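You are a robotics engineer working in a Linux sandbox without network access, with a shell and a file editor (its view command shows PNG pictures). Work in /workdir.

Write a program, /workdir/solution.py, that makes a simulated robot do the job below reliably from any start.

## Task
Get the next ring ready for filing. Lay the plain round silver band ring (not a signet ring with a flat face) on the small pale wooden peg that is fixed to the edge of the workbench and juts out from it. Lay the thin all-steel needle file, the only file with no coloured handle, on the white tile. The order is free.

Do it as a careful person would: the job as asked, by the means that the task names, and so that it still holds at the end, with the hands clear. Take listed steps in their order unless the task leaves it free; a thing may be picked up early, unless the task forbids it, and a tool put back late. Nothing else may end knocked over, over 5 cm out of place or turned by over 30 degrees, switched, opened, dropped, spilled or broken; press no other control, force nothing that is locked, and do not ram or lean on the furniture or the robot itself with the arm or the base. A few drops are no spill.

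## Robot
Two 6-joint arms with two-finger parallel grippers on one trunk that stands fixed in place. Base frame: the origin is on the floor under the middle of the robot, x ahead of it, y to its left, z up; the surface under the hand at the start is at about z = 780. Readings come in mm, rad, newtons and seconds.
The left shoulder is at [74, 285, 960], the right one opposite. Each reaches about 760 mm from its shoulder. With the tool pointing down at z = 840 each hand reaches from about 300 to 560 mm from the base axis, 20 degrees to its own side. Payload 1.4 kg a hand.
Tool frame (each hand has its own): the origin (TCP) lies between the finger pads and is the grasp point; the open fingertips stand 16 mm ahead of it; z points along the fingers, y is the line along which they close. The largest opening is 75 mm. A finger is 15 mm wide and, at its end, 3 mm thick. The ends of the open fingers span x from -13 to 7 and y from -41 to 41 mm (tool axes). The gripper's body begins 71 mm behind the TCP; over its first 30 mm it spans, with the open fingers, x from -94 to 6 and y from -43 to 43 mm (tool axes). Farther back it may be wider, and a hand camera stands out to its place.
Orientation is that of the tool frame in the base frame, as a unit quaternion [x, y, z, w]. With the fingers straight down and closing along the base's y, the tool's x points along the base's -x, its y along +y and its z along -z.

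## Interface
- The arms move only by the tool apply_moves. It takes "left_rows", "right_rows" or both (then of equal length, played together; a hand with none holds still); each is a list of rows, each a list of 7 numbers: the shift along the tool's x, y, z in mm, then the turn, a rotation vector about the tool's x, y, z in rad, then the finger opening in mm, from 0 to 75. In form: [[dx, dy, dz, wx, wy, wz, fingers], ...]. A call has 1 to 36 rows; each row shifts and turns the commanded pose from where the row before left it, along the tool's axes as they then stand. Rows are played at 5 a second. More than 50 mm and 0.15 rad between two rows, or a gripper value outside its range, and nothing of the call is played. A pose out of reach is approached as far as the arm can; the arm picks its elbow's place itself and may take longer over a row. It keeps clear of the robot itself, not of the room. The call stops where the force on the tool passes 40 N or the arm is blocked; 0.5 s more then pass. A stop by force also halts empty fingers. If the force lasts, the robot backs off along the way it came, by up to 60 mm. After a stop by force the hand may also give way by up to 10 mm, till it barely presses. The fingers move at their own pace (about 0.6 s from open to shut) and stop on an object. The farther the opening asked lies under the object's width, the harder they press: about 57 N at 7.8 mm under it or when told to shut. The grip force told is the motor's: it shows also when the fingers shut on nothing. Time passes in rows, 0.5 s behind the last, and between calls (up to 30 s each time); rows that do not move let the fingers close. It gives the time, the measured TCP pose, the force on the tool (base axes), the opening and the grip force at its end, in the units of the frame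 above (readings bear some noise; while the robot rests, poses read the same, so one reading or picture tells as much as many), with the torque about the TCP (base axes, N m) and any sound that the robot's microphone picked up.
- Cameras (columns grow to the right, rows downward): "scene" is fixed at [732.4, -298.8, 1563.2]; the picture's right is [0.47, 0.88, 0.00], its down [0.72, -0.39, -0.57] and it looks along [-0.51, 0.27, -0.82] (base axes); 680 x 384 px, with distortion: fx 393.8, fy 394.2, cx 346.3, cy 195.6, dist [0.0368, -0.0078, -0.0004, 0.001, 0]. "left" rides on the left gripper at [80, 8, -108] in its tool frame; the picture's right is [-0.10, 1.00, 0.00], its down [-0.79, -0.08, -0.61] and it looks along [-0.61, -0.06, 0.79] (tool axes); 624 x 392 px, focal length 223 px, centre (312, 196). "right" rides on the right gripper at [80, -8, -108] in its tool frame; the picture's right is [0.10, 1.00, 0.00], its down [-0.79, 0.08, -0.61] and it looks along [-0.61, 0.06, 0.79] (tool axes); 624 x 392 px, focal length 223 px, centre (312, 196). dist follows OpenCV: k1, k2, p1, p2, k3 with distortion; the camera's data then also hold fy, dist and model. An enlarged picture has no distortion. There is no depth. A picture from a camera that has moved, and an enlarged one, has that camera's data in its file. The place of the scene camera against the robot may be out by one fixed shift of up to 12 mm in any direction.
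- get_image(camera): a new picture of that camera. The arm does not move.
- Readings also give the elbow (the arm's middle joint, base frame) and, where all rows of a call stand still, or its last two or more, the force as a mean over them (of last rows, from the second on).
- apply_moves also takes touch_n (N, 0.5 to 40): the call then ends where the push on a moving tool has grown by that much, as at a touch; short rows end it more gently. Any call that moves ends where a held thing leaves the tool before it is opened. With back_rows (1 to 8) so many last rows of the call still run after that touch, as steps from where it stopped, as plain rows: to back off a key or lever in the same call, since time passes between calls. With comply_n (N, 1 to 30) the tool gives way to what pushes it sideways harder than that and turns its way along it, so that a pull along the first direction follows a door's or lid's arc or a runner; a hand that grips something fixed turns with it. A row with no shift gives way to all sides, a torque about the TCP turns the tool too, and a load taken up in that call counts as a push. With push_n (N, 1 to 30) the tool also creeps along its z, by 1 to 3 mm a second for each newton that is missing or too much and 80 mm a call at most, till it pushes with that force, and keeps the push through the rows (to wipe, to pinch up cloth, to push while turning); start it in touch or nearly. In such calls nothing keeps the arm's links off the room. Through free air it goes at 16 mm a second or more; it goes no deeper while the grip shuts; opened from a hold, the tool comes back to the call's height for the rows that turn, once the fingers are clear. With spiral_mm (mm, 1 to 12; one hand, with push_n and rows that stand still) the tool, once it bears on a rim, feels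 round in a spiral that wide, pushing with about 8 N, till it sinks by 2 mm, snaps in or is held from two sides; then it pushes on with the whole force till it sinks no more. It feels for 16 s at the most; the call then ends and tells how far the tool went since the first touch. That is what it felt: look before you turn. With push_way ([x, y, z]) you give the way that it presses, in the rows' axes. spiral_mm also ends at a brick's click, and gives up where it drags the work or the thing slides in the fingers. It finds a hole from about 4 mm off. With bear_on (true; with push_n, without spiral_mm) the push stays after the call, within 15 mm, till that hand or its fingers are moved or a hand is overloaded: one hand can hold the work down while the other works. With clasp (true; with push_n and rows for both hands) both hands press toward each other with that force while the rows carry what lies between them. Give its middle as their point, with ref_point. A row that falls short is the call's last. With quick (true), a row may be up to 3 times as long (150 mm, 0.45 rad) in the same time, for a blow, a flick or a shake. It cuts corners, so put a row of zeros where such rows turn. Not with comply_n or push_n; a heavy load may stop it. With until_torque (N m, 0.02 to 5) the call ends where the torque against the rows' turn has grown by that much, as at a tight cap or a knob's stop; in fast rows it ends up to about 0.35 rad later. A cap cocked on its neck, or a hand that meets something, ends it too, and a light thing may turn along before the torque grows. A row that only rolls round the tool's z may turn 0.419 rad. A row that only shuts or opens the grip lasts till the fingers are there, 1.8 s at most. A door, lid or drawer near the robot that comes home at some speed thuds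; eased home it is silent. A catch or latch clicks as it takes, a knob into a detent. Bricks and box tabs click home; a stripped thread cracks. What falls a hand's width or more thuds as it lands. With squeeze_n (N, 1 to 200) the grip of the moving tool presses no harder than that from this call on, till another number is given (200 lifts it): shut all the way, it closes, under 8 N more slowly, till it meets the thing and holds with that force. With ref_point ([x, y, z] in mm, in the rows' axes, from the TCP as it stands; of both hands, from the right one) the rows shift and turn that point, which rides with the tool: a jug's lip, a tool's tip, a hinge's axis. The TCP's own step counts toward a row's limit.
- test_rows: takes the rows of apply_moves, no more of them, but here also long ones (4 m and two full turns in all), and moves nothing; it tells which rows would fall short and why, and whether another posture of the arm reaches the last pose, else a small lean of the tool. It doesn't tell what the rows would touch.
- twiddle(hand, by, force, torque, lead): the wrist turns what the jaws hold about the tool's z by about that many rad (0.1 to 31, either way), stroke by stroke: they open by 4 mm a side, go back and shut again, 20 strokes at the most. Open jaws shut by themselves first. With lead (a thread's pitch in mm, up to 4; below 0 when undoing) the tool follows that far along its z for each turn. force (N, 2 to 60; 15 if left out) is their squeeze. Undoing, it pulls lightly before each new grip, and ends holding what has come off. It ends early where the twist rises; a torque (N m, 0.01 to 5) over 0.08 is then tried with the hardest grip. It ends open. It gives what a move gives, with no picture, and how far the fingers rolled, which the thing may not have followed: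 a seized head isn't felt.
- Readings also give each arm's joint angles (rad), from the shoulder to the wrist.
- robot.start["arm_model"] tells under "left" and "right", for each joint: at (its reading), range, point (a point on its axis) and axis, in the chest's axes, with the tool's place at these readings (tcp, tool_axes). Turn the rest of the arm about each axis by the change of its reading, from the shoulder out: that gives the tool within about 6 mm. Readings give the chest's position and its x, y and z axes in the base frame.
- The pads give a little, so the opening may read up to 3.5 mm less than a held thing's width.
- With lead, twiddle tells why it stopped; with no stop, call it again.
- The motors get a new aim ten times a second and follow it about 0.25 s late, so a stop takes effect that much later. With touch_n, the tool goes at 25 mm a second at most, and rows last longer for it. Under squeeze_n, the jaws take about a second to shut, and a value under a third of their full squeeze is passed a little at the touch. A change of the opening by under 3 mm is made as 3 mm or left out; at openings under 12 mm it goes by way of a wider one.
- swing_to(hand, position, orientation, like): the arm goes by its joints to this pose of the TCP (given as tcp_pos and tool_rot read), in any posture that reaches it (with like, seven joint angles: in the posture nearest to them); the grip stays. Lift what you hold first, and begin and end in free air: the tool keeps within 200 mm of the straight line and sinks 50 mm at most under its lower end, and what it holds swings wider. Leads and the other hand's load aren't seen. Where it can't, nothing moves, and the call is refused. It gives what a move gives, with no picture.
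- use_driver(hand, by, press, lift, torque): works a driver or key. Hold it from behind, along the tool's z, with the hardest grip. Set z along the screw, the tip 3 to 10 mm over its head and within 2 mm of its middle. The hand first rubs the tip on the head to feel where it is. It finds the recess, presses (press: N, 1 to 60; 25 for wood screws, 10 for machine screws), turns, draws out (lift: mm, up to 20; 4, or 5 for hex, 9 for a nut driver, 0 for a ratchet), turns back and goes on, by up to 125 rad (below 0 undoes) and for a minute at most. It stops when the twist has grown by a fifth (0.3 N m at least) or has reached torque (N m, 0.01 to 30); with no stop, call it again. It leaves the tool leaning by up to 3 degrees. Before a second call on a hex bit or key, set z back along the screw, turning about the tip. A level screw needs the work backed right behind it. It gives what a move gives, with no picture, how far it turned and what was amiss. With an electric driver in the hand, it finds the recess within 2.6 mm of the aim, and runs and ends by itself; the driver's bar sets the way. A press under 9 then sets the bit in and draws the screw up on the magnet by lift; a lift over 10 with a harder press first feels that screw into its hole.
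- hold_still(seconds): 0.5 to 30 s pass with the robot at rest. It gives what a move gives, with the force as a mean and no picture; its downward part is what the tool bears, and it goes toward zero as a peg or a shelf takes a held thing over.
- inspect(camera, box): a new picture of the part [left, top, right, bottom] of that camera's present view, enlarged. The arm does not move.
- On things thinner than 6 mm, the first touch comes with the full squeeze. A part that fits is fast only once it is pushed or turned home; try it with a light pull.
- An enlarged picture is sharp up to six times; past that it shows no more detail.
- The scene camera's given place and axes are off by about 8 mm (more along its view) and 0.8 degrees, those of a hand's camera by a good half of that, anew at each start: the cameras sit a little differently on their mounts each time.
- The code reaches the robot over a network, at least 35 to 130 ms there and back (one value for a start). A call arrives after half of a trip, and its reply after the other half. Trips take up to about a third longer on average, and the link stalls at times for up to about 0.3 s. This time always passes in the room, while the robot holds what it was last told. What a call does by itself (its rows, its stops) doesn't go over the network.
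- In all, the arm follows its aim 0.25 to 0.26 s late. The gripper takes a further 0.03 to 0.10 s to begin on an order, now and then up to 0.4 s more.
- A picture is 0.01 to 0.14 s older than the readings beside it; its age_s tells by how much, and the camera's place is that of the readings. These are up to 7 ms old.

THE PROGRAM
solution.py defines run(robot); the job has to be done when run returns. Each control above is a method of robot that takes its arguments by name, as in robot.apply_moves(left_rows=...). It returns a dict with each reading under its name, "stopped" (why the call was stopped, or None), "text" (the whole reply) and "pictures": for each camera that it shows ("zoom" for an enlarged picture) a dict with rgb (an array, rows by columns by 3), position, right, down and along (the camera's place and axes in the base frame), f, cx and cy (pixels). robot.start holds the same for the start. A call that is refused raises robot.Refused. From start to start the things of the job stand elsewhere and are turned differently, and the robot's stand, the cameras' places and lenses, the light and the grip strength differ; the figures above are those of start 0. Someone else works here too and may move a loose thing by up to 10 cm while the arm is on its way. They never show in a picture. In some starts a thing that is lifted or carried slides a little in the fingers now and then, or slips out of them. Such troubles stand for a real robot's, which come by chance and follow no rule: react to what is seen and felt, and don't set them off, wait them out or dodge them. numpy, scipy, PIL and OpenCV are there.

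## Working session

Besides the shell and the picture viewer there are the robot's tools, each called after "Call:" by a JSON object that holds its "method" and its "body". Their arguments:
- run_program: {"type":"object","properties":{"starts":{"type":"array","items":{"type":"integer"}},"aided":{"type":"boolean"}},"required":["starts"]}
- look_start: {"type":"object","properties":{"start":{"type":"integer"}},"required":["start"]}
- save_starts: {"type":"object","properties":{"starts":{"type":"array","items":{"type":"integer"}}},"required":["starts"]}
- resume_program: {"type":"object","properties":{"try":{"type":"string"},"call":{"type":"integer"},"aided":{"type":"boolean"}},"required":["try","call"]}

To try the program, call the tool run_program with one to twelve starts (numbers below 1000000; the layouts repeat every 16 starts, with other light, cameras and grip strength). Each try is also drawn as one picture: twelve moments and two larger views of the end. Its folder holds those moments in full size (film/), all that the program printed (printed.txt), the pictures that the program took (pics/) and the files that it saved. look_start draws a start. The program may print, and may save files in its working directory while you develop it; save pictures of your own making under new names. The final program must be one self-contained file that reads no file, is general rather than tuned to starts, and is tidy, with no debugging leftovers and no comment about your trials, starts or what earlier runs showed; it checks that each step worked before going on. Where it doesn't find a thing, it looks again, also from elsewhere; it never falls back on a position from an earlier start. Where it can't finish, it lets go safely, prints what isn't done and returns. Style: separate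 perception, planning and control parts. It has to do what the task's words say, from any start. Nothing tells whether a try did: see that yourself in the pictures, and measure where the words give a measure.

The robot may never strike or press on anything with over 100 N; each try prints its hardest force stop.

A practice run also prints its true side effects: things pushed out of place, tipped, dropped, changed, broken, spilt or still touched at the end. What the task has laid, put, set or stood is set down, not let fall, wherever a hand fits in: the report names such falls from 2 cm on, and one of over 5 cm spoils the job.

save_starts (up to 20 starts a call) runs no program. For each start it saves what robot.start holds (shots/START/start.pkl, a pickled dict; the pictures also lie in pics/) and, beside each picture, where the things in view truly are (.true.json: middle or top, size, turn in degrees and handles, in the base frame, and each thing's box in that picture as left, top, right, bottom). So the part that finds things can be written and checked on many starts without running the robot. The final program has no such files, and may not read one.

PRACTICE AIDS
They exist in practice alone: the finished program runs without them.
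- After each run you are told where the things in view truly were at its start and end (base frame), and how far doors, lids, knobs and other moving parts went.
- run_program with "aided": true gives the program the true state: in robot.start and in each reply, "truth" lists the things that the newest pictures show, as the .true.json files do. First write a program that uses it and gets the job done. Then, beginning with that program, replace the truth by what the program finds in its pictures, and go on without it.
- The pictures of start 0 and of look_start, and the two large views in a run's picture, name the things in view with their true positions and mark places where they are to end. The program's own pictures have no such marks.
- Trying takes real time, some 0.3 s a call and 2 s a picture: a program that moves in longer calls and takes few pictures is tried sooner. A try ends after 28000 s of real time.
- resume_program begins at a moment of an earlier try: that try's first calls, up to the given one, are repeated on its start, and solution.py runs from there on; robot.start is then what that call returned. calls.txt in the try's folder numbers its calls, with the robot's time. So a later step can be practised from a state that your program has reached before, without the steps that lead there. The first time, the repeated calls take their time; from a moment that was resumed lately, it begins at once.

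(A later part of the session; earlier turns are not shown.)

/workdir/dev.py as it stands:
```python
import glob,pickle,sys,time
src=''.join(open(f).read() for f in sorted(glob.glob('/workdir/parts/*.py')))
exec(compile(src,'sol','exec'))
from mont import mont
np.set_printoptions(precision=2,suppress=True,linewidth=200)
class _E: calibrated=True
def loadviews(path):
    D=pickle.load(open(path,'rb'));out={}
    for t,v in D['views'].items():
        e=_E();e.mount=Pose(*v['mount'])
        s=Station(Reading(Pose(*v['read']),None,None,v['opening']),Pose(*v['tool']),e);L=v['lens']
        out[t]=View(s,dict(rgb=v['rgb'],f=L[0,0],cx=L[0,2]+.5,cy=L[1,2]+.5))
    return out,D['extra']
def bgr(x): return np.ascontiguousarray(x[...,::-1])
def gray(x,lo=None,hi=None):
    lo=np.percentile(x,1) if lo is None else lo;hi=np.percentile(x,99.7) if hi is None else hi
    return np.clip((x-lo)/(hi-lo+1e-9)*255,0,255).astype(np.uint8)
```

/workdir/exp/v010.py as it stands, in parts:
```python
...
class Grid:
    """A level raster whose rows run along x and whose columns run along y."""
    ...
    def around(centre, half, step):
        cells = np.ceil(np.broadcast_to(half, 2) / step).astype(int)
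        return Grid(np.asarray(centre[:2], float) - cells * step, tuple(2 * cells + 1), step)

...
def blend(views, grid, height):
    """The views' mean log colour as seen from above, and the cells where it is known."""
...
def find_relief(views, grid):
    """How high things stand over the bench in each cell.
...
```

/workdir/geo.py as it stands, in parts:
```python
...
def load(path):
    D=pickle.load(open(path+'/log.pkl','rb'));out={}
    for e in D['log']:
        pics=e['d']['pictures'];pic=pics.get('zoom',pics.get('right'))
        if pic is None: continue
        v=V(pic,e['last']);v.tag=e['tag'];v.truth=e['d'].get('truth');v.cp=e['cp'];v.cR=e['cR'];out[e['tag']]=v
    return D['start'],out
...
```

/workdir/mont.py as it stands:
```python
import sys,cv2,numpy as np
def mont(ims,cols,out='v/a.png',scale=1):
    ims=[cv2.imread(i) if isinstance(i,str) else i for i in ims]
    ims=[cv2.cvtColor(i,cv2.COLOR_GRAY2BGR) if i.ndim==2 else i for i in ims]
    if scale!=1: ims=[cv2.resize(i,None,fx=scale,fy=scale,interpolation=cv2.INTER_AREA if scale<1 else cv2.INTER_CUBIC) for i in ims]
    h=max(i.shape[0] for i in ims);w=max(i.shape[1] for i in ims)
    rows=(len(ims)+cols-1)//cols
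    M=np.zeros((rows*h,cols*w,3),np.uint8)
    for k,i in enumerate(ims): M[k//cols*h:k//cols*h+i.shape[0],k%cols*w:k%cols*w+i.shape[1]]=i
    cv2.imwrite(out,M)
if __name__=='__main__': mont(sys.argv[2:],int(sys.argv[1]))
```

Call:
{"method": "run_program", "body": {"starts": [8,9,10,11,12,13]}}

```text
start 8: the program ran to its end; ended at 236 s after 180 calls; force stops 0; side effects: none; picture: runs/010_start8/film.png
truly, at the start (base frame, mm): plain band ring middle [274.0, -149.0, 785.0], turned 167.0 degrees; bench pin middle [198.0, -168.0, 786.0], turned -90.0 degrees; half-round needle file middle [245.0, -115.0, 782.0], turned 107.0 degrees; white tile top [575.0, -97.0, 786.0], turned -94.0 degrees; soldering brick middle [281.0, -364.0, 798.0], turned -90.0 degrees; signet ring middle [254.0, 29.0, 792.0], turned -96.0 degrees; signet ring middle [267.0, 72.0, 790.0], turned -92.0 degrees; signet ring middle [283.0, -6.0, 791.0], turned -100.0 degrees; signet ring middle [299.0, -4.0, 790.0], turned 158.0 degrees; signet ring middle [268.0, -46.0, 788.0], turned 78.0 degrees; signet ring middle [281.0, -58.0, 789.0], turned -126.0 degrees; tweezers arm middle [296.0, -251.0, 784.0], turned to 0.0 degrees (shut 0.0, open 4.0); steel tweezers middle [304.0, -247.0, 784.0], turned -1.0 degrees; paintbrush middle [357.0, -38.0, 784.0], turned -147.0 degrees; brass wire brush middle [241.0, -224.0, 798.0], turned -165.0 degrees; flat-nose pliers middle [350.0, -228.0, 784.0], turned 9.0 degrees
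truly, at the end (base frame, mm): plain band ring middle [197.0, -169.0, 797.0], turned 129.0 degrees; bench pin middle [198.0, -168.0, 786.0], turned -90.0 degrees; half-round needle file middle [582.0, -95.0, 788.0], turned 10.0 degrees; white tile top [576.0, -99.0, 786.0], turned -94.0 degrees; flat-nose pliers middle [350.0, -228.0, 784.0], turned 9.0 degrees; tweezers arm middle [296.0, -251.0, 784.0], turned to 0.0 degrees (shut 0.0, open 4.0); steel tweezers middle [304.0, -247.0, 784.0], turned -1.0 degrees; flat-nose pliers handle middle [350.0, -217.0, 783.0], turned to 0.0 degrees (shut 0.0, open 28.0); brass wire brush middle [241.0, -224.0, 798.0], turned -165.0 degrees; crucible shard middle [302.0, -186.0, 782.0], turned -90.0 degrees; soldering brick middle [281.0, -364.0, 798.0], turned -90.0 degrees; rouge bar middle [370.0, 370.0, 791.0], turned -75.0 degrees; red bottle cap middle [320.0, -145.0, 786.0], turned -90.0 degrees; flat needle file middle [445.0, -238.0, 783.0], turned -86.0 degrees; round needle file middle [467.0, -246.0, 783.0], turned -89.0 degrees; square needle file middle [489.0, -254.0, 783.0], turned -92.0 degrees
truly, parts that move: tweezers arm turns from 0 (shut) to 4 (open) degrees: 0 at the start, 0 to 0 on the way, 0 at the end; flat-nose pliers handle turns from 0 (shut) to 28 (open) degrees: 0 at the start, 0 to 0 on the way, 0 at the end; polisher switch turns from 13 (shut) to -13 (open) degrees: 13 at the start, 13 to 13 on the way, 13 at the end; polishing mop turns from 0 (shut) to 360 (open) degrees: -0 at the start, -0 to -0 on the way, -0 at the end; round-nose pliers handle turns from 0 (shut) to 28 (open) degrees: 0 at the start, 0 to 0 on the way, 0 at the end; catch drawer slides from 0 (shut) to 270 (open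) mm: 0 at the start, 0 to 0 on the way, 0 at the end

start 9: the program ran to its end; ended at 199 s after 157 calls; force stops 0; side effects: none; picture: runs/010_start9/film.png
truly, at the start (base frame, mm): plain band ring middle [223.0, -149.0, 785.0], turned 35.0 degrees; bench pin middle [198.0, -168.0, 786.0], turned -90.0 degrees; half-round needle file middle [245.0, -115.0, 782.0], turned 107.0 degrees; white tile top [575.0, -97.0, 786.0], turned -94.0 degrees; signet ring middle [254.0, 29.0, 792.0], turned -96.0 degrees; signet ring middle [283.0, -6.0, 791.0], turned -100.0 degrees; signet ring middle [299.0, -4.0, 790.0], turned 158.0 degrees; signet ring middle [267.0, 72.0, 790.0], turned -92.0 degrees; signet ring middle [268.0, -46.0, 788.0], turned 78.0 degrees; signet ring middle [281.0, -58.0, 789.0], turned -126.0 degrees; paintbrush middle [357.0, -38.0, 784.0], turned -147.0 degrees; soldering brick middle [281.0, -364.0, 798.0], turned -90.0 degrees; red bottle cap middle [320.0, -145.0, 786.0], turned -90.0 degrees; tweezers arm middle [296.0, -251.0, 784.0], turned to 0.0 degrees (shut 0.0, open 4.0); steel tweezers middle [304.0, -247.0, 784.0], turned -1.0 degrees; crucible shard middle [302.0, -186.0, 782.0], turned -90.0 degrees
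truly, at the end (base frame, mm): plain band ring middle [198.0, -166.0, 797.0], turned 35.0 degrees; bench pin middle [198.0, -168.0, 786.0], turned -90.0 degrees; half-round needle file middle [580.0, -94.0, 788.0], turned 10.0 degrees; white tile top [576.0, -98.0, 786.0], turned -94.0 degrees; tweezers arm middle [296.0, -251.0, 784.0], turned to 0.0 degrees (shut 0.0, open 4.0); flat-nose pliers middle [350.0, -228.0, 784.0], turned 9.0 degrees; steel tweezers middle [304.0, -247.0, 784.0], turned -1.0 degrees; flat-nose pliers handle middle [350.0, -217.0, 783.0], turned to 0.0 degrees (shut 0.0, open 28.0); brass wire brush middle [241.0, -224.0, 798.0], turned -165.0 degrees; crucible shard middle [302.0, -186.0, 782.0], turned -90.0 degrees; soldering brick middle [281.0, -364.0, 798.0], turned -90.0 degrees; rouge bar middle [370.0, 370.0, 791.0], turned -75.0 degrees; red bottle cap middle [320.0, -145.0, 786.0], turned -90.0 degrees; flat needle file middle [445.0, -238.0, 783.0], turned -86.0 degrees; round needle file middle [467.0, -246.0, 783.0], turned -89.0 degrees; polishing mop middle [520.0, 283.0, 888.0], turned to -0.0 degrees (shut 0.0, open 360.0)
truly, parts that move: tweezers arm turns from 0 (shut) to 4 (open) degrees: 0 at the start, 0 to 0 on the way, 0 at the end; polishing mop turns from 0 (shut) to 360 (open) degrees: -0 at the start, -0 to -0 on the way, -0 at the end; polisher switch turns from 13 (shut) to -13 (open) degrees: 13 at the start, 13 to 13 on the way, 13 at the end; flat-nose pliers handle turns from 0 (shut) to 28 (open) degrees: 0 at the start, 0 to 0 on the way, 0 at the end; round-nose pliers handle turns from 0 (shut) to 28 (open) degrees: 0 at the start, 0 to 0 on the way, 0 at the end; catch drawer slides from 0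 (shut) to 270 (open) mm: 0 at the start, 0 to 0 on the way, 0 at the end

start 10: the program ran to its end; ended at 181 s after 142 calls; force stops 0; side effects: none; picture: runs/010_start10/film.png
truly, at the start (base frame, mm): plain band ring middle [243.0, -166.0, 785.0], turned 62.0 degrees; bench pin middle [198.0, -168.0, 786.0], turned -90.0 degrees; half-round needle file middle [245.0, -115.0, 782.0], turned 107.0 degrees; white tile top [575.0, -97.0, 786.0], turned -94.0 degrees; signet ring middle [254.0, 29.0, 792.0], turned -96.0 degrees; signet ring middle [267.0, 72.0, 790.0], turned -92.0 degrees; signet ring middle [283.0, -6.0, 791.0], turned -100.0 degrees; signet ring middle [299.0, -4.0, 790.0], turned 158.0 degrees; signet ring middle [268.0, -46.0, 788.0], turned 78.0 degrees; signet ring middle [281.0, -58.0, 789.0], turned -126.0 degrees; paintbrush middle [357.0, -38.0, 784.0], turned -147.0 degrees; soldering brick middle [281.0, -364.0, 798.0], turned -90.0 degrees; tweezers arm middle [296.0, -251.0, 784.0], turned to 0.0 degrees (shut 0.0, open 4.0); steel tweezers middle [304.0, -247.0, 784.0], turned -1.0 degrees; flat-nose pliers middle [350.0, -228.0, 784.0], turned 9.0 degrees; flat-nose pliers handle middle [350.0, -217.0, 783.0], turned to 0.0 degrees (shut 0.0, open 28.0)
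truly, at the end (base frame, mm): plain band ring middle [199.0, -169.0, 797.0], turned 63.0 degrees; bench pin middle [198.0, -168.0, 786.0], turned -90.0 degrees; half-round needle file middle [584.0, -92.0, 788.0], turned 10.0 degrees; white tile top [575.0, -97.0, 786.0], turned -94.0 degrees; tweezers arm middle [296.0, -251.0, 784.0], turned to 0.0 degrees (shut 0.0, open 4.0); steel tweezers middle [304.0, -247.0, 784.0], turned -1.0 degrees; flat-nose pliers middle [350.0, -228.0, 784.0], turned 9.0 degrees; flat-nose pliers handle middle [350.0, -217.0, 783.0], turned to 0.0 degrees (shut 0.0, open 28.0); brass wire brush middle [241.0, -224.0, 798.0], turned -165.0 degrees; crucible shard middle [302.0, -186.0, 782.0], turned -90.0 degrees; soldering brick middle [281.0, -364.0, 798.0], turned -90.0 degrees; rouge bar middle [370.0, 370.0, 791.0], turned -75.0 degrees; red bottle cap middle [320.0, -145.0, 786.0], turned -90.0 degrees; flat needle file middle [445.0, -238.0, 783.0], turned -86.0 degrees; round needle file middle [467.0, -246.0, 783.0], turned -89.0 degrees; polishing mop middle [520.0, 283.0, 888.0], turned to -0.0 degrees (shut 0.0, open 360.0)
truly, parts that move: tweezers arm turns from 0 (shut) to 4 (open) degrees: 0 at the start, 0 to 0 on the way, 0 at the end; flat-nose pliers handle turns from 0 (shut) to 28 (open) degrees: 0 at the start, 0 to 0 on the way, 0 at the end; polishing mop turns from 0 (shut) to 360 (open) degrees: -0 at the start, -0 to -0 on the way, -0 at the end; polisher switch turns from 13 (shut) to -13 (open) degrees: 13 at the start, 13 to 13 on the way, 13 at the end; round-nose pliers handle turns from 0 (shut) to 28 (open) degrees: 0 at the start, 0 to 0 on the way, 0 at the end; catch drawer slides from 0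 (shut) to 270 (open) mm: 0 at the start, 0 to 0 on the way, 0 at the end

start 11: the program ran to its end; ended at 212 s after 158 calls; force stops 0; side effects: none; picture: runs/010_start11/film.png
truly, at the start (base frame, mm): plain band ring middle [239.0, -160.0, 785.0], turned -157.0 degrees; bench pin middle [198.0, -168.0, 786.0], turned -90.0 degrees; half-round needle file middle [245.0, -115.0, 782.0], turned 107.0 degrees; white tile top [575.0, -97.0, 786.0], turned -94.0 degrees; signet ring middle [283.0, -6.0, 791.0], turned -100.0 degrees; signet ring middle [254.0, 29.0, 792.0], turned -96.0 degrees; signet ring middle [299.0, -4.0, 790.0], turned 158.0 degrees; soldering brick middle [281.0, -364.0, 798.0], turned -90.0 degrees; signet ring middle [268.0, -46.0, 788.0], turned 78.0 degrees; signet ring middle [267.0, 72.0, 790.0], turned -92.0 degrees; signet ring middle [281.0, -58.0, 789.0], turned -126.0 degrees; paintbrush middle [357.0, -38.0, 784.0], turned -147.0 degrees; tweezers arm middle [296.0, -251.0, 784.0], turned to 0.0 degrees (shut 0.0, open 4.0); steel tweezers middle [304.0, -247.0, 784.0], turned -1.0 degrees; flat-nose pliers middle [350.0, -228.0, 784.0], turned 9.0 degrees; brass wire brush middle [241.0, -224.0, 798.0], turned -165.0 degrees
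truly, at the end (base frame, mm): plain band ring middle [197.0, -169.0, 797.0], turned -157.0 degrees; bench pin middle [198.0, -168.0, 786.0], turned -90.0 degrees; half-round needle file middle [581.0, -94.0, 788.0], turned 10.0 degrees; white tile top [575.0, -97.0, 786.0], turned -94.0 degrees; tweezers arm middle [296.0, -251.0, 784.0], turned to 0.0 degrees (shut 0.0, open 4.0); steel tweezers middle [304.0, -247.0, 784.0], turned -1.0 degrees; flat-nose pliers middle [350.0, -228.0, 784.0], turned 9.0 degrees; flat-nose pliers handle middle [350.0, -217.0, 783.0], turned to 0.0 degrees (shut 0.0, open 28.0); brass wire brush middle [241.0, -224.0, 798.0], turned -165.0 degrees; crucible shard middle [302.0, -186.0, 782.0], turned -90.0 degrees; soldering brick middle [281.0, -364.0, 798.0], turned -90.0 degrees; rouge bar middle [370.0, 370.0, 791.0], turned -75.0 degrees; red bottle cap middle [320.0, -145.0, 786.0], turned -90.0 degrees; flat needle file middle [445.0, -238.0, 783.0], turned -86.0 degrees; round needle file middle [467.0, -246.0, 783.0], turned -89.0 degrees; square needle file middle [489.0, -254.0, 783.0], turned -92.0 degrees
truly, parts that move: tweezers arm turns from 0 (shut) to 4 (open) degrees: 0 at the start, 0 to 0 on the way, 0 at the end; flat-nose pliers handle turns from 0 (shut) to 28 (open) degrees: 0 at the start, 0 to 0 on the way, 0 at the end; polisher switch turns from 13 (shut) to -13 (open) degrees: 13 at the start, 13 to 13 on the way, 13 at the end; polishing mop turns from 0 (shut) to 360 (open) degrees: -0 at the start, -0 to -0 on the way, -0 at the end; round-nose pliers handle turns from 0 (shut) to 28 (open) degrees: 0 at the start, 0 to 0 on the way, 0 at the end; catch drawer slides from 0 (shut) to 270 (open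) mm: 0 at the start, 0 to 0 on the way, 0 at the end

start 12: the program ran to its end; ended at 197 s after 150 calls; force stops 0; side effects: none; picture: runs/010_start12/film.png
truly, at the start (base frame, mm): plain band ring middle [224.0, -153.0, 785.0], turned 3.0 degrees; bench pin middle [198.0, -168.0, 786.0], turned -90.0 degrees; half-round needle file middle [245.0, -115.0, 782.0], turned 107.0 degrees; white tile top [575.0, -97.0, 786.0], turned -94.0 degrees; signet ring middle [283.0, -6.0, 791.0], turned -100.0 degrees; signet ring middle [299.0, -4.0, 790.0], turned 158.0 degrees; signet ring middle [268.0, -46.0, 788.0], turned 78.0 degrees; signet ring middle [254.0, 29.0, 792.0], turned -96.0 degrees; signet ring middle [281.0, -58.0, 789.0], turned -126.0 degrees; soldering brick middle [281.0, -364.0, 798.0], turned -90.0 degrees; signet ring middle [267.0, 72.0, 790.0], turned -92.0 degrees; paintbrush middle [357.0, -38.0, 784.0], turned -147.0 degrees; round-nose pliers handle middle [464.0, -411.0, 783.0], turned to 0.0 degrees (shut 0.0, open 28.0); round-nose pliers middle [470.0, -423.0, 784.0], turned 6.0 degrees; steel bench block middle [365.0, -530.0, 790.0], turned -82.0 degrees; red bottle cap middle [320.0, -145.0, 786.0], turned -90.0 degrees
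truly, at the end (base frame, mm): plain band ring middle [198.0, -167.0, 797.0], turned 12.0 degrees; bench pin middle [198.0, -168.0, 786.0], turned -90.0 degrees; half-round needle file middle [581.0, -98.0, 788.0], turned 10.0 degrees; white tile top [577.0, -102.0, 786.0], turned -94.0 degrees; tweezers arm middle [296.0, -251.0, 784.0], turned to 0.0 degrees (shut 0.0, open 4.0); steel tweezers middle [304.0, -247.0, 784.0], turned -1.0 degrees; flat-nose pliers middle [350.0, -228.0, 784.0], turned 9.0 degrees; flat-nose pliers handle middle [350.0, -217.0, 783.0], turned to 0.0 degrees (shut 0.0, open 28.0); brass wire brush middle [241.0, -224.0, 798.0], turned -165.0 degrees; crucible shard middle [302.0, -186.0, 782.0], turned -90.0 degrees; soldering brick middle [281.0, -364.0, 798.0], turned -90.0 degrees; rouge bar middle [370.0, 370.0, 791.0], turned -75.0 degrees; red bottle cap middle [320.0, -145.0, 786.0], turned -90.0 degrees; flat needle file middle [445.0, -238.0, 783.0], turned -86.0 degrees; round needle file middle [467.0, -246.0, 783.0], turned -89.0 degrees; polisher switch middle [456.0, 385.0, 809.0], turned to 13.0 degrees (shut 13.0, open -13.0)
truly, parts that move: round-nose pliers handle turns from 0 (shut) to 28 (open) degrees: 0 at the start, 0 to 0 on the way, 0 at the end; polisher switch turns from 13 (shut) to -13 (open) degrees: 13 at the start, 13 to 13 on the way, 13 at the end; polishing mop turns from 0 (shut) to 360 (open) degrees: -0 at the start, -0 to -0 on the way, -0 at the end; tweezers arm turns from 0 (shut) to 4 (open) degrees: 0 at the start, 0 to 0 on the way, 0 at the end; flat-nose pliers handle turns from 0 (shut) to 28 (open) degrees: 0 at the start, 0 to 0 on the way, 0 at the end; catch drawer slides from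 0 (shut) to 270 (open) mm: 0 at the start, 0 to 0 on the way, 0 at the end

start 13: the program ran to its end; ended at 204 s after 150 calls; force stops 0; side effects: none; picture: runs/010_start13/film.png
truly, at the start (base frame, mm): plain band ring middle [218.0, -101.0, 785.0], turned 129.0 degrees; bench pin middle [198.0, -168.0, 786.0], turned -90.0 degrees; half-round needle file middle [245.0, -115.0, 782.0], turned 107.0 degrees; white tile top [575.0, -97.0, 786.0], turned -94.0 degrees; signet ring middle [283.0, -6.0, 791.0], turned -100.0 degrees; signet ring middle [299.0, -4.0, 790.0], turned 158.0 degrees; signet ring middle [254.0, 29.0, 792.0], turned -96.0 degrees; signet ring middle [268.0, -46.0, 788.0], turned 78.0 degrees; signet ring middle [281.0, -58.0, 789.0], turned -126.0 degrees; signet ring middle [267.0, 72.0, 790.0], turned -92.0 degrees; paintbrush middle [357.0, -38.0, 784.0], turned -147.0 degrees; brass wire brush middle [241.0, -224.0, 798.0], turned -165.0 degrees; red bottle cap middle [320.0, -145.0, 786.0], turned -90.0 degrees; tweezers arm middle [296.0, -251.0, 784.0], turned to 0.0 degrees (shut 0.0, open 4.0); steel tweezers middle [304.0, -247.0, 784.0], turned -1.0 degrees; flat-nose pliers middle [350.0, -228.0, 784.0], turned 9.0 degrees
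truly, at the end (base frame, mm): plain band ring middle [199.0, -166.0, 797.0], turned 129.0 degrees; bench pin middle [198.0, -168.0, 786.0], turned -90.0 degrees; half-round needle file middle [580.0, -89.0, 788.0], turned 10.0 degrees; white tile top [576.0, -90.0, 786.0], turned -95.0 degrees; tweezers arm middle [296.0, -251.0, 784.0], turned to 0.0 degrees (shut 0.0, open 4.0); steel tweezers middle [304.0, -247.0, 784.0], turned -1.0 degrees; flat-nose pliers middle [350.0, -228.0, 784.0], turned 9.0 degrees; flat-nose pliers handle middle [350.0, -217.0, 783.0], turned to 0.0 degrees (shut 0.0, open 28.0); brass wire brush middle [241.0, -224.0, 798.0], turned -165.0 degrees; crucible shard middle [302.0, -186.0, 782.0], turned -90.0 degrees; soldering brick middle [281.0, -364.0, 798.0], turned -90.0 degrees; rouge bar middle [370.0, 370.0, 791.0], turned -75.0 degrees; red bottle cap middle [320.0, -145.0, 786.0], turned -90.0 degrees; flat needle file middle [445.0, -238.0, 783.0], turned -86.0 degrees; round needle file middle [467.0, -246.0, 783.0], turned -89.0 degrees; square needle file middle [489.0, -254.0, 783.0], turned -92.0 degrees
truly, parts that move: tweezers arm turns from 0 (shut) to 4 (open) degrees: 0 at the start, 0 to 0 on the way, 0 at the end; flat-nose pliers handle turns from 0 (shut) to 28 (open) degrees: 0 at the start, 0 to 0 on the way, 0 at the end; polisher switch turns from 13 (shut) to -13 (open) degrees: 13 at the start, 13 to 13 on the way, 13 at the end; polishing mop turns from 0 (shut) to 360 (open) degrees: -0 at the start, -0 to -0 on the way, -0 at the end; round-nose pliers handle turns from 0 (shut) to 28 (open) degrees: 0 at the start, 0 to 0 on the way, 0 at the end; catch drawer slides from 0 (shut) to 270 (open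) mm: 0 at the start, 0 to 0 on the way, 0 at the end
```

```bash
cd /workdir && cp solution.py exp/v010.py && cp -r parts exp/parts_010 && for s in 8 9 10 11 12 13; do echo == $s; grep -v "carry\|guesses\|calibrated\|\] ring \|\] file \|settled" runs/010_start$s/log.txt | cut -c1-150; cat runs/010_start$s/printed.txt; done
```

```text
== 8
[61 c39 v17] pin [ 192. -167.] 12.0 0.616 (([ 194.3, -168.1]), 11.5, 723.138)
[70 c49 v23] measured Ring(place=([ 269.5, -147.8]), base=(-0.5), score=0.365)
[70 c51 v23] holds [(20, -25, 33, (0.2)), (20, -25, 42, (0.1))]
[74 c54 v25] sight ring Ring(place=([ 263.2, -145.2]), base=0.0, score=0.035) [-6.2  2.5]
[74 c54 v25] trouble it has been moved 33.3
[88 c67 v31] measured Ring(place=([ 265.5, -142.5]), base=(16.0), score=0.039)
[99 c77 v37] measured Ring(place=([ 263.8, -118. ]), base=(-2.0), score=0.368)
[99 c79 v37] holds [(60, -25, 33, (0.6)), (20, -25, 42, (0.1))]
[105 c82 v39] sight ring Ring(place=([ 263.8, -118.5]), base=0.0, score=0.380) [ 0.  -0.5]
[108 c85 v41] sight ring Ring(place=([ 263.8, -118.2]), base=0.0, score=0.380) [0.  0.2]
[119 c91 v41] grip 20.2 [0.8 1.7 0.5]
[124 c96 v43] sight ring Ring(place=([ 196.8, -171.8]), base=(19.017), score=0.242) [ 1.5 -0.2]
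[135 c103 v43] touch 0.092 [ 1.5  1.  -0.1] 20.2
[148 c116 v49] measured Ring(place=([ 192.8, -168.6]), base=(10.0), score=0.376)
[158 c126 v55] measured File(place=([ 239.3, -113.5]), yaw=(107.0), base=0.0, score=0.383)
[158 c128 v55] holds [((107.0), 22, 20, (0.0)), (10, 22, 24, (3.2))]
[165 c131 v57] sight file File(place=([ 239.3, -113.5]), yaw=(107.0), base=0.0, score=0.399) [0. 0.]
[168 c134 v59] sight file File(place=([ 239.7, -113.4]), yaw=(107.5), base=0.0, score=0.387) [0.4 0.1]
[185 c145 v59] touch 0.189 [-0.9 -1.1 -0.2]
[188 c146 v59] grip 1.7 [-1.1 -1.3 -0.3]
[197 c150 v60] tile seen (([574. , -89.1]), 6073.499) 1.7
[208 c156 v60] touch 0.848 [-1.1 -0.3 -0.8] 1.7
[220 c169 v66] tile [577.2 -90.9] 6309.499
[220 c169 v66] measured File(place=([579.2, -89.8]), yaw=(11.5), base=6.0, score=0.430)
[232 c179 v72] measured Ring(place=([ 192.8, -168.6]), base=(10.0), score=0.373)
[236 c180 v72] cpu 63.000
== 9
[58 c39 v17] pin [ 195. -164.] 12.0 0.625 (([ 198.6, -169.6]), 11.5, 709.799)
[66 c49 v23] measured Ring(place=([ 222.5, -150.2]), base=(-2.0), score=0.358)
[66 c51 v23] holds [(20, -25, 26, (12.5)), (20, -25, 42, (0.3))]
[70 c54 v25] sight ring Ring(place=([ 222.5, -150.2]), base=0.0, score=0.375) [0. 0.]
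[79 c61 v27] sight ring Ring(place=([ 222.2, -150.2]), base=0.0, score=0.372) [-0.2  0. ]
[84 c64 v27] grip 20.1 [-0.3  0.1 -0.1]
[88 c69 v29] sight ring Ring(place=([ 198.9, -172.3]), base=(19.698), score=0.285) [ 0.  -0.8]
[100 c77 v29] touch 0.567 [-0.6 -0.1 -0.6] 20.1
[112 c90 v35] measured Ring(place=([ 197.8, -167.6]), base=(10.0), score=0.375)
[121 c100 v41] measured File(place=([ 243.9, -116.1]), yaw=(106.5), base=0.0, score=0.456)
[121 c102 v41] holds [((106.5), 22, 20, (0.0)), (10, 22, 24, (3.2))]
[127 c105 v43] sight file File(place=([ 244. , -115.2]), yaw=(106.5), base=0.0, score=0.448) [0.2 0.9]
[136 c112 v45] sight file File(place=([ 243.6, -115.4]), yaw=(106.0), base=0.0, score=0.434) [-0.2  0.8]
[149 c121 v45] touch -1.592 [0.5 0.5 1.6]
[151 c122 v45] grip 1.5 [-0.8 -0.9  1.6]
[160 c126 v46] tile seen (([577.6, -94.7]), 5876.999) 1.5
[172 c133 v46] touch -0.872 [-0.4  0.2  0.9] 1.5
[184 c146 v52] tile [580.5 -95.1] 6131.499
[184 c146 v52] measured File(place=([581.1, -94.8]), yaw=(11.0), base=6.0, score=0.455)
[195 c156 v58] measured Ring(place=([ 198.1, -167.6]), base=(10.0), score=0.370)
[199 c157 v58] cpu 49.123
== 10
[58 c39 v17] pin [ 195. -164.] 12.0 0.811 (([ 196.9, -167.5]), 11.5, 722.849)
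[67 c49 v23] measured Ring(place=([ 241.2, -165. ]), base=(-0.5), score=0.348)
[67 c51 v23] holds [(20, -25, 33, (0.7)), (20, -25, 42, (0.1))]
[71 c54 v25] sight ring Ring(place=([ 241., -165.]), base=0.0, score=0.370) [-0.2  0. ]
[74 c57 v27] sight ring Ring(place=([ 240.8, -165. ]), base=0.0, score=0.373) [-0.2  0. ]
[80 c60 v27] grip 20.4 [-0.1  0.4  0.7]
[84 c65 v29] sight ring Ring(place=([ 196.5, -171.9]), base=(19.132), score=0.324) [ 0.  -0.8]
[94 c72 v29] touch 0.572 [ 0.2 -0.6 -0.6] 20.4
[107 c85 v35] measured Ring(place=([ 197.1, -167.5]), base=(11.5), score=0.378)
[116 c95 v41] measured File(place=([ 242.5, -113.6]), yaw=(106.5), base=0.0, score=0.404)
[116 c97 v41] holds [((106.5), 22, 20, (0.0)), (10, 22, 24, (3.2))]
[122 c100 v43] sight file File(place=([ 242.4, -113.2]), yaw=(106.5), base=0.0, score=0.392) [-0.1  0.4]
[125 c103 v45] sight file File(place=([ 242.4, -113.2]), yaw=(106.0), base=0.0, score=0.393) [-0.1  0.4]
[132 c107 v45] touch 1.696 [-0.7  0.5 -1.7]
[134 c108 v45] grip 1.9 [-0.4  0.3 -1.6]
[143 c112 v46] tile seen (([577.9, -91.6]), 6146.5) 1.9
[154 c118 v46] touch 1.776 [-0.9  0.  -1.8] 1.9
[166 c131 v52] tile [579.  -91.4] 6378.0
[166 c131 v52] measured File(place=([584.3, -90.1]), yaw=(12.0), base=6.0, score=0.447)
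[177 c141 v58] measured Ring(place=([ 197.1, -167.8]), base=(10.0), score=0.377)
[181 c142 v58] cpu 50.312
== 11
[61 c39 v17] pin [ 197. -163.] 12.0 0.753 (([ 196.5, -165. ]), 11.5, 719.398)
[70 c49 v23] measured Ring(place=([ 237., -157.]), base=(-0.5), score=0.357)
[70 c51 v23] holds [(20, -25, 33, (0.3)), (20, -25, 42, (0.3))]
[74 c54 v25] sight ring Ring(place=([ 236.8, -157. ]), base=0.0, score=0.380) [-0.2  0. ]
[83 c61 v27] sight ring Ring(place=([ 236.5, -157.2]), base=0.0, score=0.358) [-0.2 -0.2]
[90 c64 v27] grip 20.5 [0.6 0.7 1.3]
[93 c69 v29] sight ring Ring(place=([ 196.3, -168.7]), base=(20.237), score=0.206) [-0.5 -0.2]
[108 c79 v29] touch -0.002 [0.4 0.4 0. ] 20.5
[122 c92 v35] measured Ring(place=([ 195.2, -165.8]), base=(11.5), score=0.370)
[131 c102 v41] measured File(place=([ 242.5, -111.3]), yaw=(106.0), base=0.0, score=0.452)
[131 c104 v41] holds [((106.0), 22, 20, (0.0)), (10, 22, 24, (3.2))]
[138 c107 v43] sight file File(place=([ 242.3, -110.9]), yaw=(105.5), base=0.0, score=0.442) [-0.1  0.4]
[147 c114 v45] sight file File(place=([ 242.5, -111.3]), yaw=(105.5), base=0.0, score=0.438) [0. 0.]
[158 c121 v45] touch 0.150 [-0.4 -0.3 -0.2]
[161 c122 v45] grip 1.9 [-1.3 -1.2 -0.3]
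[170 c126 v46] tile seen (([577.3, -93. ]), 5930.500) 1.9
[184 c134 v46] touch 3.764 [ 0.9  0.2 -3.8] 1.9
[196 c147 v52] tile [578.6 -92.7] 6198.000
[196 c147 v52] measured File(place=([581.4, -93.2]), yaw=(8.5), base=6.0, score=0.460)
[208 c157 v58] measured Ring(place=([ 195.2, -165.8]), base=(10.0), score=0.370)
[212 c158 v58] cpu 51.005
== 12
[60 c39 v17] pin [ 198. -166.] 12.0 0.826 (([ 198.9, -168.3]), 11.5, 720.291)
[69 c49 v23] measured Ring(place=([ 224. , -153.2]), base=(-2.0), score=0.370)
[69 c51 v23] holds [(10, -25, 33, (2.7)), (20, -25, 42, (0.3))]
[73 c54 v25] sight ring Ring(place=([ 224. , -153.2]), base=0.0, score=0.380) [0. 0.]
[82 c61 v27] sight ring Ring(place=([ 223.8, -153.2]), base=0.0, score=0.362) [-0.2  0. ]
[92 c67 v27] grip 20.1 [ 0.2  0.3 -0. ]
[96 c72 v29] sight ring Ring(place=([ 198.9, -171.1]), base=(20.523), score=0.208) [ 0.  -0.8]
[106 c79 v29] touch 0.313 [ 0.1 -0.1 -0.3] 20.1
[119 c92 v35] measured Ring(place=([ 198.4, -167.5]), base=(10.0), score=0.375)
[129 c102 v41] measured File(place=([ 244.5, -114.7]), yaw=(106.0), base=0.0, score=0.412)
[129 c104 v41] holds [((106.0), 22, 20, (0.0)), (10, 22, 24, (3.2))]
[135 c107 v43] sight file File(place=([ 245., -115.]), yaw=(106.5), base=0.0, score=0.359) [ 0.5 -0.3]
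[139 c110 v45] sight file File(place=([ 244.9, -114.6]), yaw=(105.5), base=0.0, score=0.350) [0.4 0.1]
[147 c115 v45] touch 0.307 [ 0.1 -0.2 -0.3]
[149 c116 v45] grip 2.0 [-1.8 -2.  -0.4]
[158 c120 v46] tile seen (([580.5, -95.7]), 6209.999) 2.0
[169 c126 v46] touch 0.778 [-0.7 -1.3 -0.8] 2.0
[181 c139 v52] tile [ 583.9 -100.1] 6575.999
[181 c139 v52] measured File(place=([583.1, -99.5]), yaw=(10.5), base=6.0, score=0.446)
[192 c149 v58] measured Ring(place=([ 198.4, -167.5]), base=(10.0), score=0.378)
[197 c150 v58] cpu 50.944
== 13
[61 c39 v17] pin [ 193. -164.] 12.0 0.604 (([ 196.9, -167. ]), 11.5, 717.758)
[70 c49 v23] measured Ring(place=([216.2, -99.5]), base=(-2.0), score=0.309)
[70 c51 v23] holds [(20, -25, 33, 0.0), (20, -25, 42, (0.3))]
[74 c54 v25] sight ring Ring(place=([216. , -99.5]), base=0.0, score=0.359) [-0.2  0. ]
[83 c61 v27] sight ring Ring(place=([215.8, -99.8]), base=0.0, score=0.315) [-0.2 -0.2]
[90 c64 v27] grip 20.2 [-0.   0.3  0.3]
[94 c69 v29] sight ring Ring(place=([ 196.2, -169.4]), base=(18.899), score=0.144) [-0.8 -0.2]
[104 c75 v29] touch 0.458 [-0.2 -0.8 -0.5] 20.2
[118 c88 v35] measured Ring(place=([ 197.6, -165. ]), base=(10.0), score=0.378)
[127 c98 v41] measured File(place=([ 242.6, -113.4]), yaw=(106.0), base=0.0, score=0.391)
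[127 c100 v41] holds [((106.0), 22, 20, (0.0)), (10, 22, 24, (3.2))]
[134 c103 v43] sight file File(place=([ 242.2, -113.5]), yaw=(106.5), base=0.0, score=0.368) [-0.4 -0.1]
[143 c110 v45] sight file File(place=([ 242.2, -113.5]), yaw=(106.0), base=0.0, score=0.367) [-0.4 -0.1]
[152 c115 v45] touch 0.851 [ 0.   0.1 -0.9]
[154 c116 v45] grip 1.7 [-0.5 -0.4 -1. ]
[164 c120 v46] tile seen (([577.6, -92.7]), 6206.999) 1.7
[175 c126 v46] touch 1.323 [-0.4  0.2 -1.3] 1.7
[188 c139 v52] tile [579.3 -85.6] 6284.500
[188 c139 v52] measured File(place=([579.7, -87.9]), yaw=(11.5), base=6.0, score=0.441)
[199 c149 v58] measured Ring(place=([ 197.6, -165. ]), base=(10.0), score=0.375)
[204 c150 v58] cpu 48.456
```

View /workdir/runs/010_start13/film.png

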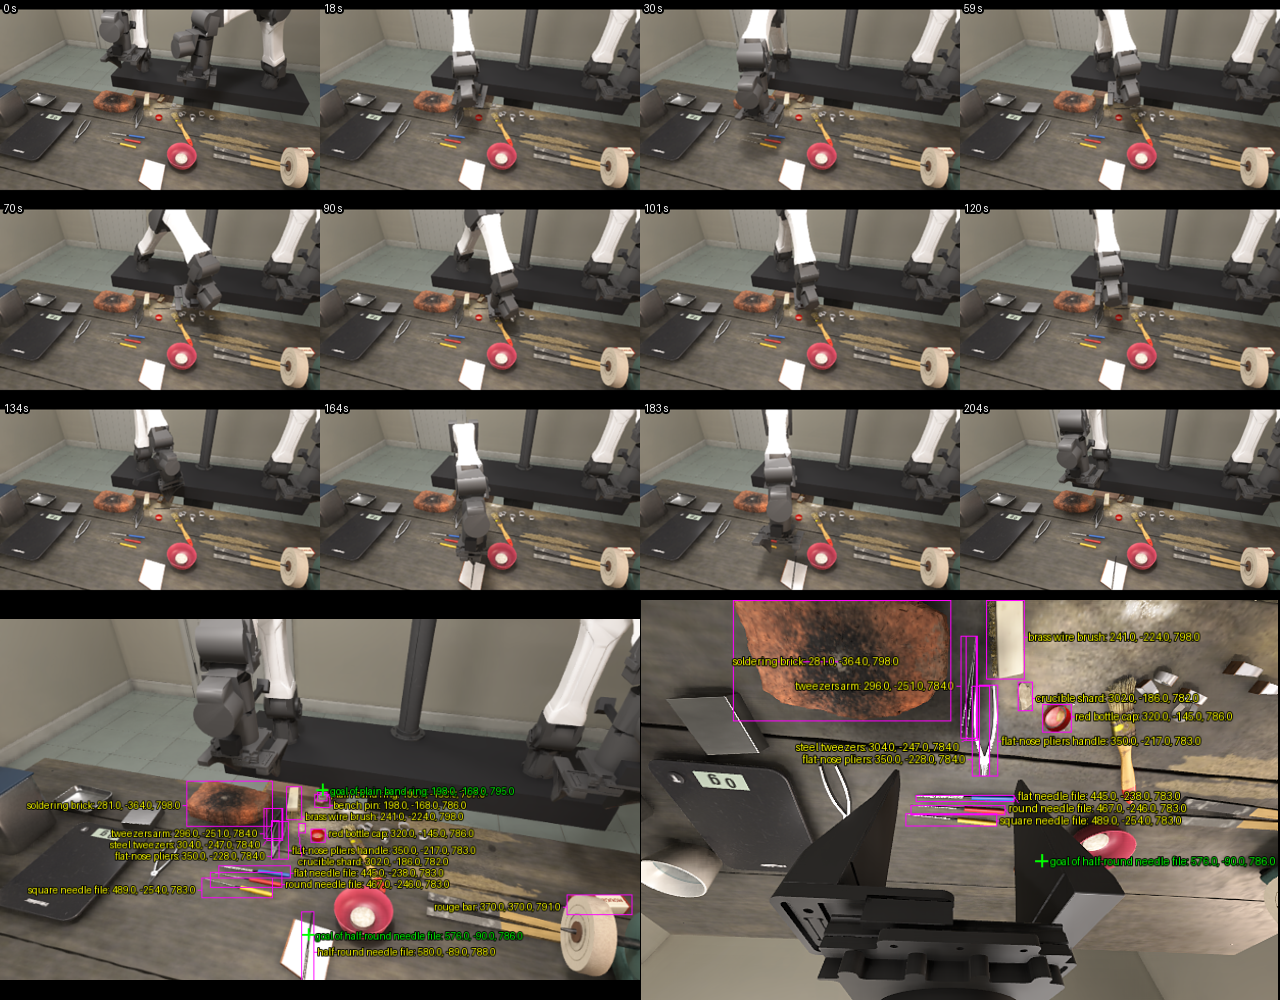

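```bash
cd /workdir && cat > t27.py <<'E'
import pickle,numpy as np,sys
np.set_printoptions(precision=1,suppress=True,linewidth=200)
for s,a,b in ((13,119,130),(12,119,130),(11,125,138)):
    C=pickle.load(open(f'runs/010_start{s}/calls.pkl','rb'))['calls']
    print('start',s)
    for i,(n,kw,d) in enumerate(C[a:b],a):
        if n=='apply_moves':
            r=np.array(kw['right_rows']);print(i,'rows',len(r),r[:,:3].sum(0),r[-1,6],'pos',np.array(d['right_tcp_pos']),'F',np.array(d['right_force']),'w',d['right_grip_width'])
E
python3 t27.py; cat > t28.py <<'E'
from dev import *
ims=[]
for s in (9,12,13):
    V,ex=loadviews(f'runs/010_start{s}/views.pkl')
    p=np.array({9:(222,-150),12:(224,-153),13:(216,-99)}[s],float);g=Grid.around(p,40,1.0)
    close=[V[18],V[20],V[22]]
    h=find_relief(close,g)
    c,_=blend(close,Grid.around(p,40,0.2),0)
    ims+=[bgr(np.clip(np.exp(c)-12,0,255).astype(np.uint8))[:400,:400],cv2.resize(cv2.applyColorMap(gray(h,0,40),cv2.COLORMAP_JET),(400,400),interpolation=0)]
mont(ims,4,'v/a.png',0.9)
E
python3 t28.py
```

```text
start 13
120 rows 10 [14.5 -5.6 33.7] 0.0 pos [569.  -93.8 816.8] F [0.1 0.7 2. ] w 1.7
121 rows 4 [ 2.2 -1.   2.3] 0.0 pos [567.9 -96.2 811.7] F [0.8 1.7 1.8] w 1.7
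122 rows 5 [2.2 0.5 5.6] 0.0 pos [567.8 -95.9 806.4] F [0.7 1.6 1. ] w 1.7
123 rows 4 [0.7 0.4 1.9] 0.0 pos [567.9 -95.6 804.6] F [-1.6  0.6  0.9] w 1.7
124 rows 4 [0.8 0.3 1.8] 0.0 pos [568.  -95.6 804.5] F [1.3 1.5 1.8] w 1.7
125 rows 4 [0.9 0.3 1.8] 0.0 pos [568.  -95.3 804.4] F [0.1 0.2 3.2] w 1.7
126 rows 6 [0. 0. 0.] 24.0 pos [570.2 -94.9 804.4] F [5.5 2.8 4.2] w 23.8
127 rows 8 [ -9.    0.5 -23.3] 24.0 pos [563.8 -97.2 810.8] F [-2.7 -1.4 -2.3] w 23.8
129 rows 3 [-17.4   2.2 -50.2] 24.0 pos [565.5 -95.8 873.1] F [-8.4 -3.9 -1.7] w 23.8
start 12
120 rows 10 [10.4 -4.3 35. ] 0.0 pos [570.2 -97.5 812.2] F [-2.8 -0.1  0.8] w 2.0
121 rows 5 [ 2.8 -0.1  5.4] 0.0 pos [569.5 -98.1 805.3] F [-4.3 -1.   0.1] w 2.0
122 rows 4 [1.2 0.4 2.1] 0.0 pos [570.4 -97.6 803.9] F [-1.2 -0.6  1.2] w 2.0
123 rows 4 [1.6 0.2 1.6] 0.0 pos [570.3 -97.5 802. ] F [1.  1.2 2.3] w 2.0
124 rows 4 [1.5 0.1 1.6] 0.0 pos [570.2 -97.2 802. ] F [4.4 1.8 2.9] w 2.0
125 rows 4 [ 1.5 -0.1  1.6] 0.0 pos [569.6 -96.4 802. ] F [7.1 2.8 4.2] w 2.0
126 rows 6 [0. 0. 0.] 24.0 pos [570.6 -95.4 802. ] F [4.8 2.2 3.4] w 23.8
127 rows 8 [ -8.2   0.4 -23.6] 24.0 pos [563.4 -98.4 808.9] F [-3.2 -1.3 -1.9] w 23.8
129 rows 3 [-14.6   3.1 -51.5] 24.0 pos [563.7 -97.3 867.9] F [-0.8 -0.4 -0.8] w 23.8
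start 11
126 rows 9 [13.1 -4.  31. ] 0.0 pos [568.7 -93.8 819.8] F [-0.9 -0.2  1. ] w 1.9
127 rows 4 [ 1.8 -0.   2.4] 0.0 pos [570.  -94.3 818.2] F [-0.2  0.1  0.9] w 1.9
128 rows 4 [2.1 0.8 0.8] 0.0 pos [567.2 -94.7 812.3] F [2.2 0.6 1.2] w 1.9
129 rows 4 [-1.8  0.9 -2.6] 0.0 pos [567.2 -94.1 808.5] F [6.3 2.1 0.2] w 1.9
130 rows 5 [-3.   0.5 -5.5] 0.0 pos [566.5 -94.1 809.2] F [ 5.6  2.9 -1.4] w 1.9
131 rows 4 [-0.   0.2  2.2] 0.0 pos [565.7 -94.4 809.3] F [ 5.9  2.8 -1. ] w 1.9
132 rows 4 [-0.5  0.3  2.4] 0.0 pos [565.4 -94.  809.1] F [ 1.2 -0.2 -1.7] w 1.9
133 rows 4 [-0.6 -0.   2.5] 0.0 pos [567.  -93.7 810.5] F [-4.3 -1.8 -0.1] w 1.9
134 rows 6 [0. 0. 0.] 24.0 pos [569.6 -92.6 814. ] F [-5.4 -1.7  0. ] w 23.7
135 rows 8 [-10.2   0.5 -22.8] 24.0 pos [569.7 -92.2 832.3] F [-3.7 -1.2 -1. ] w 23.7
137 rows 2 [-14.    2.1 -34.1] 24.0 pos [568.2 -92.4 867.1] F [-5.7 -3.6 -1.6] w 23.7
```

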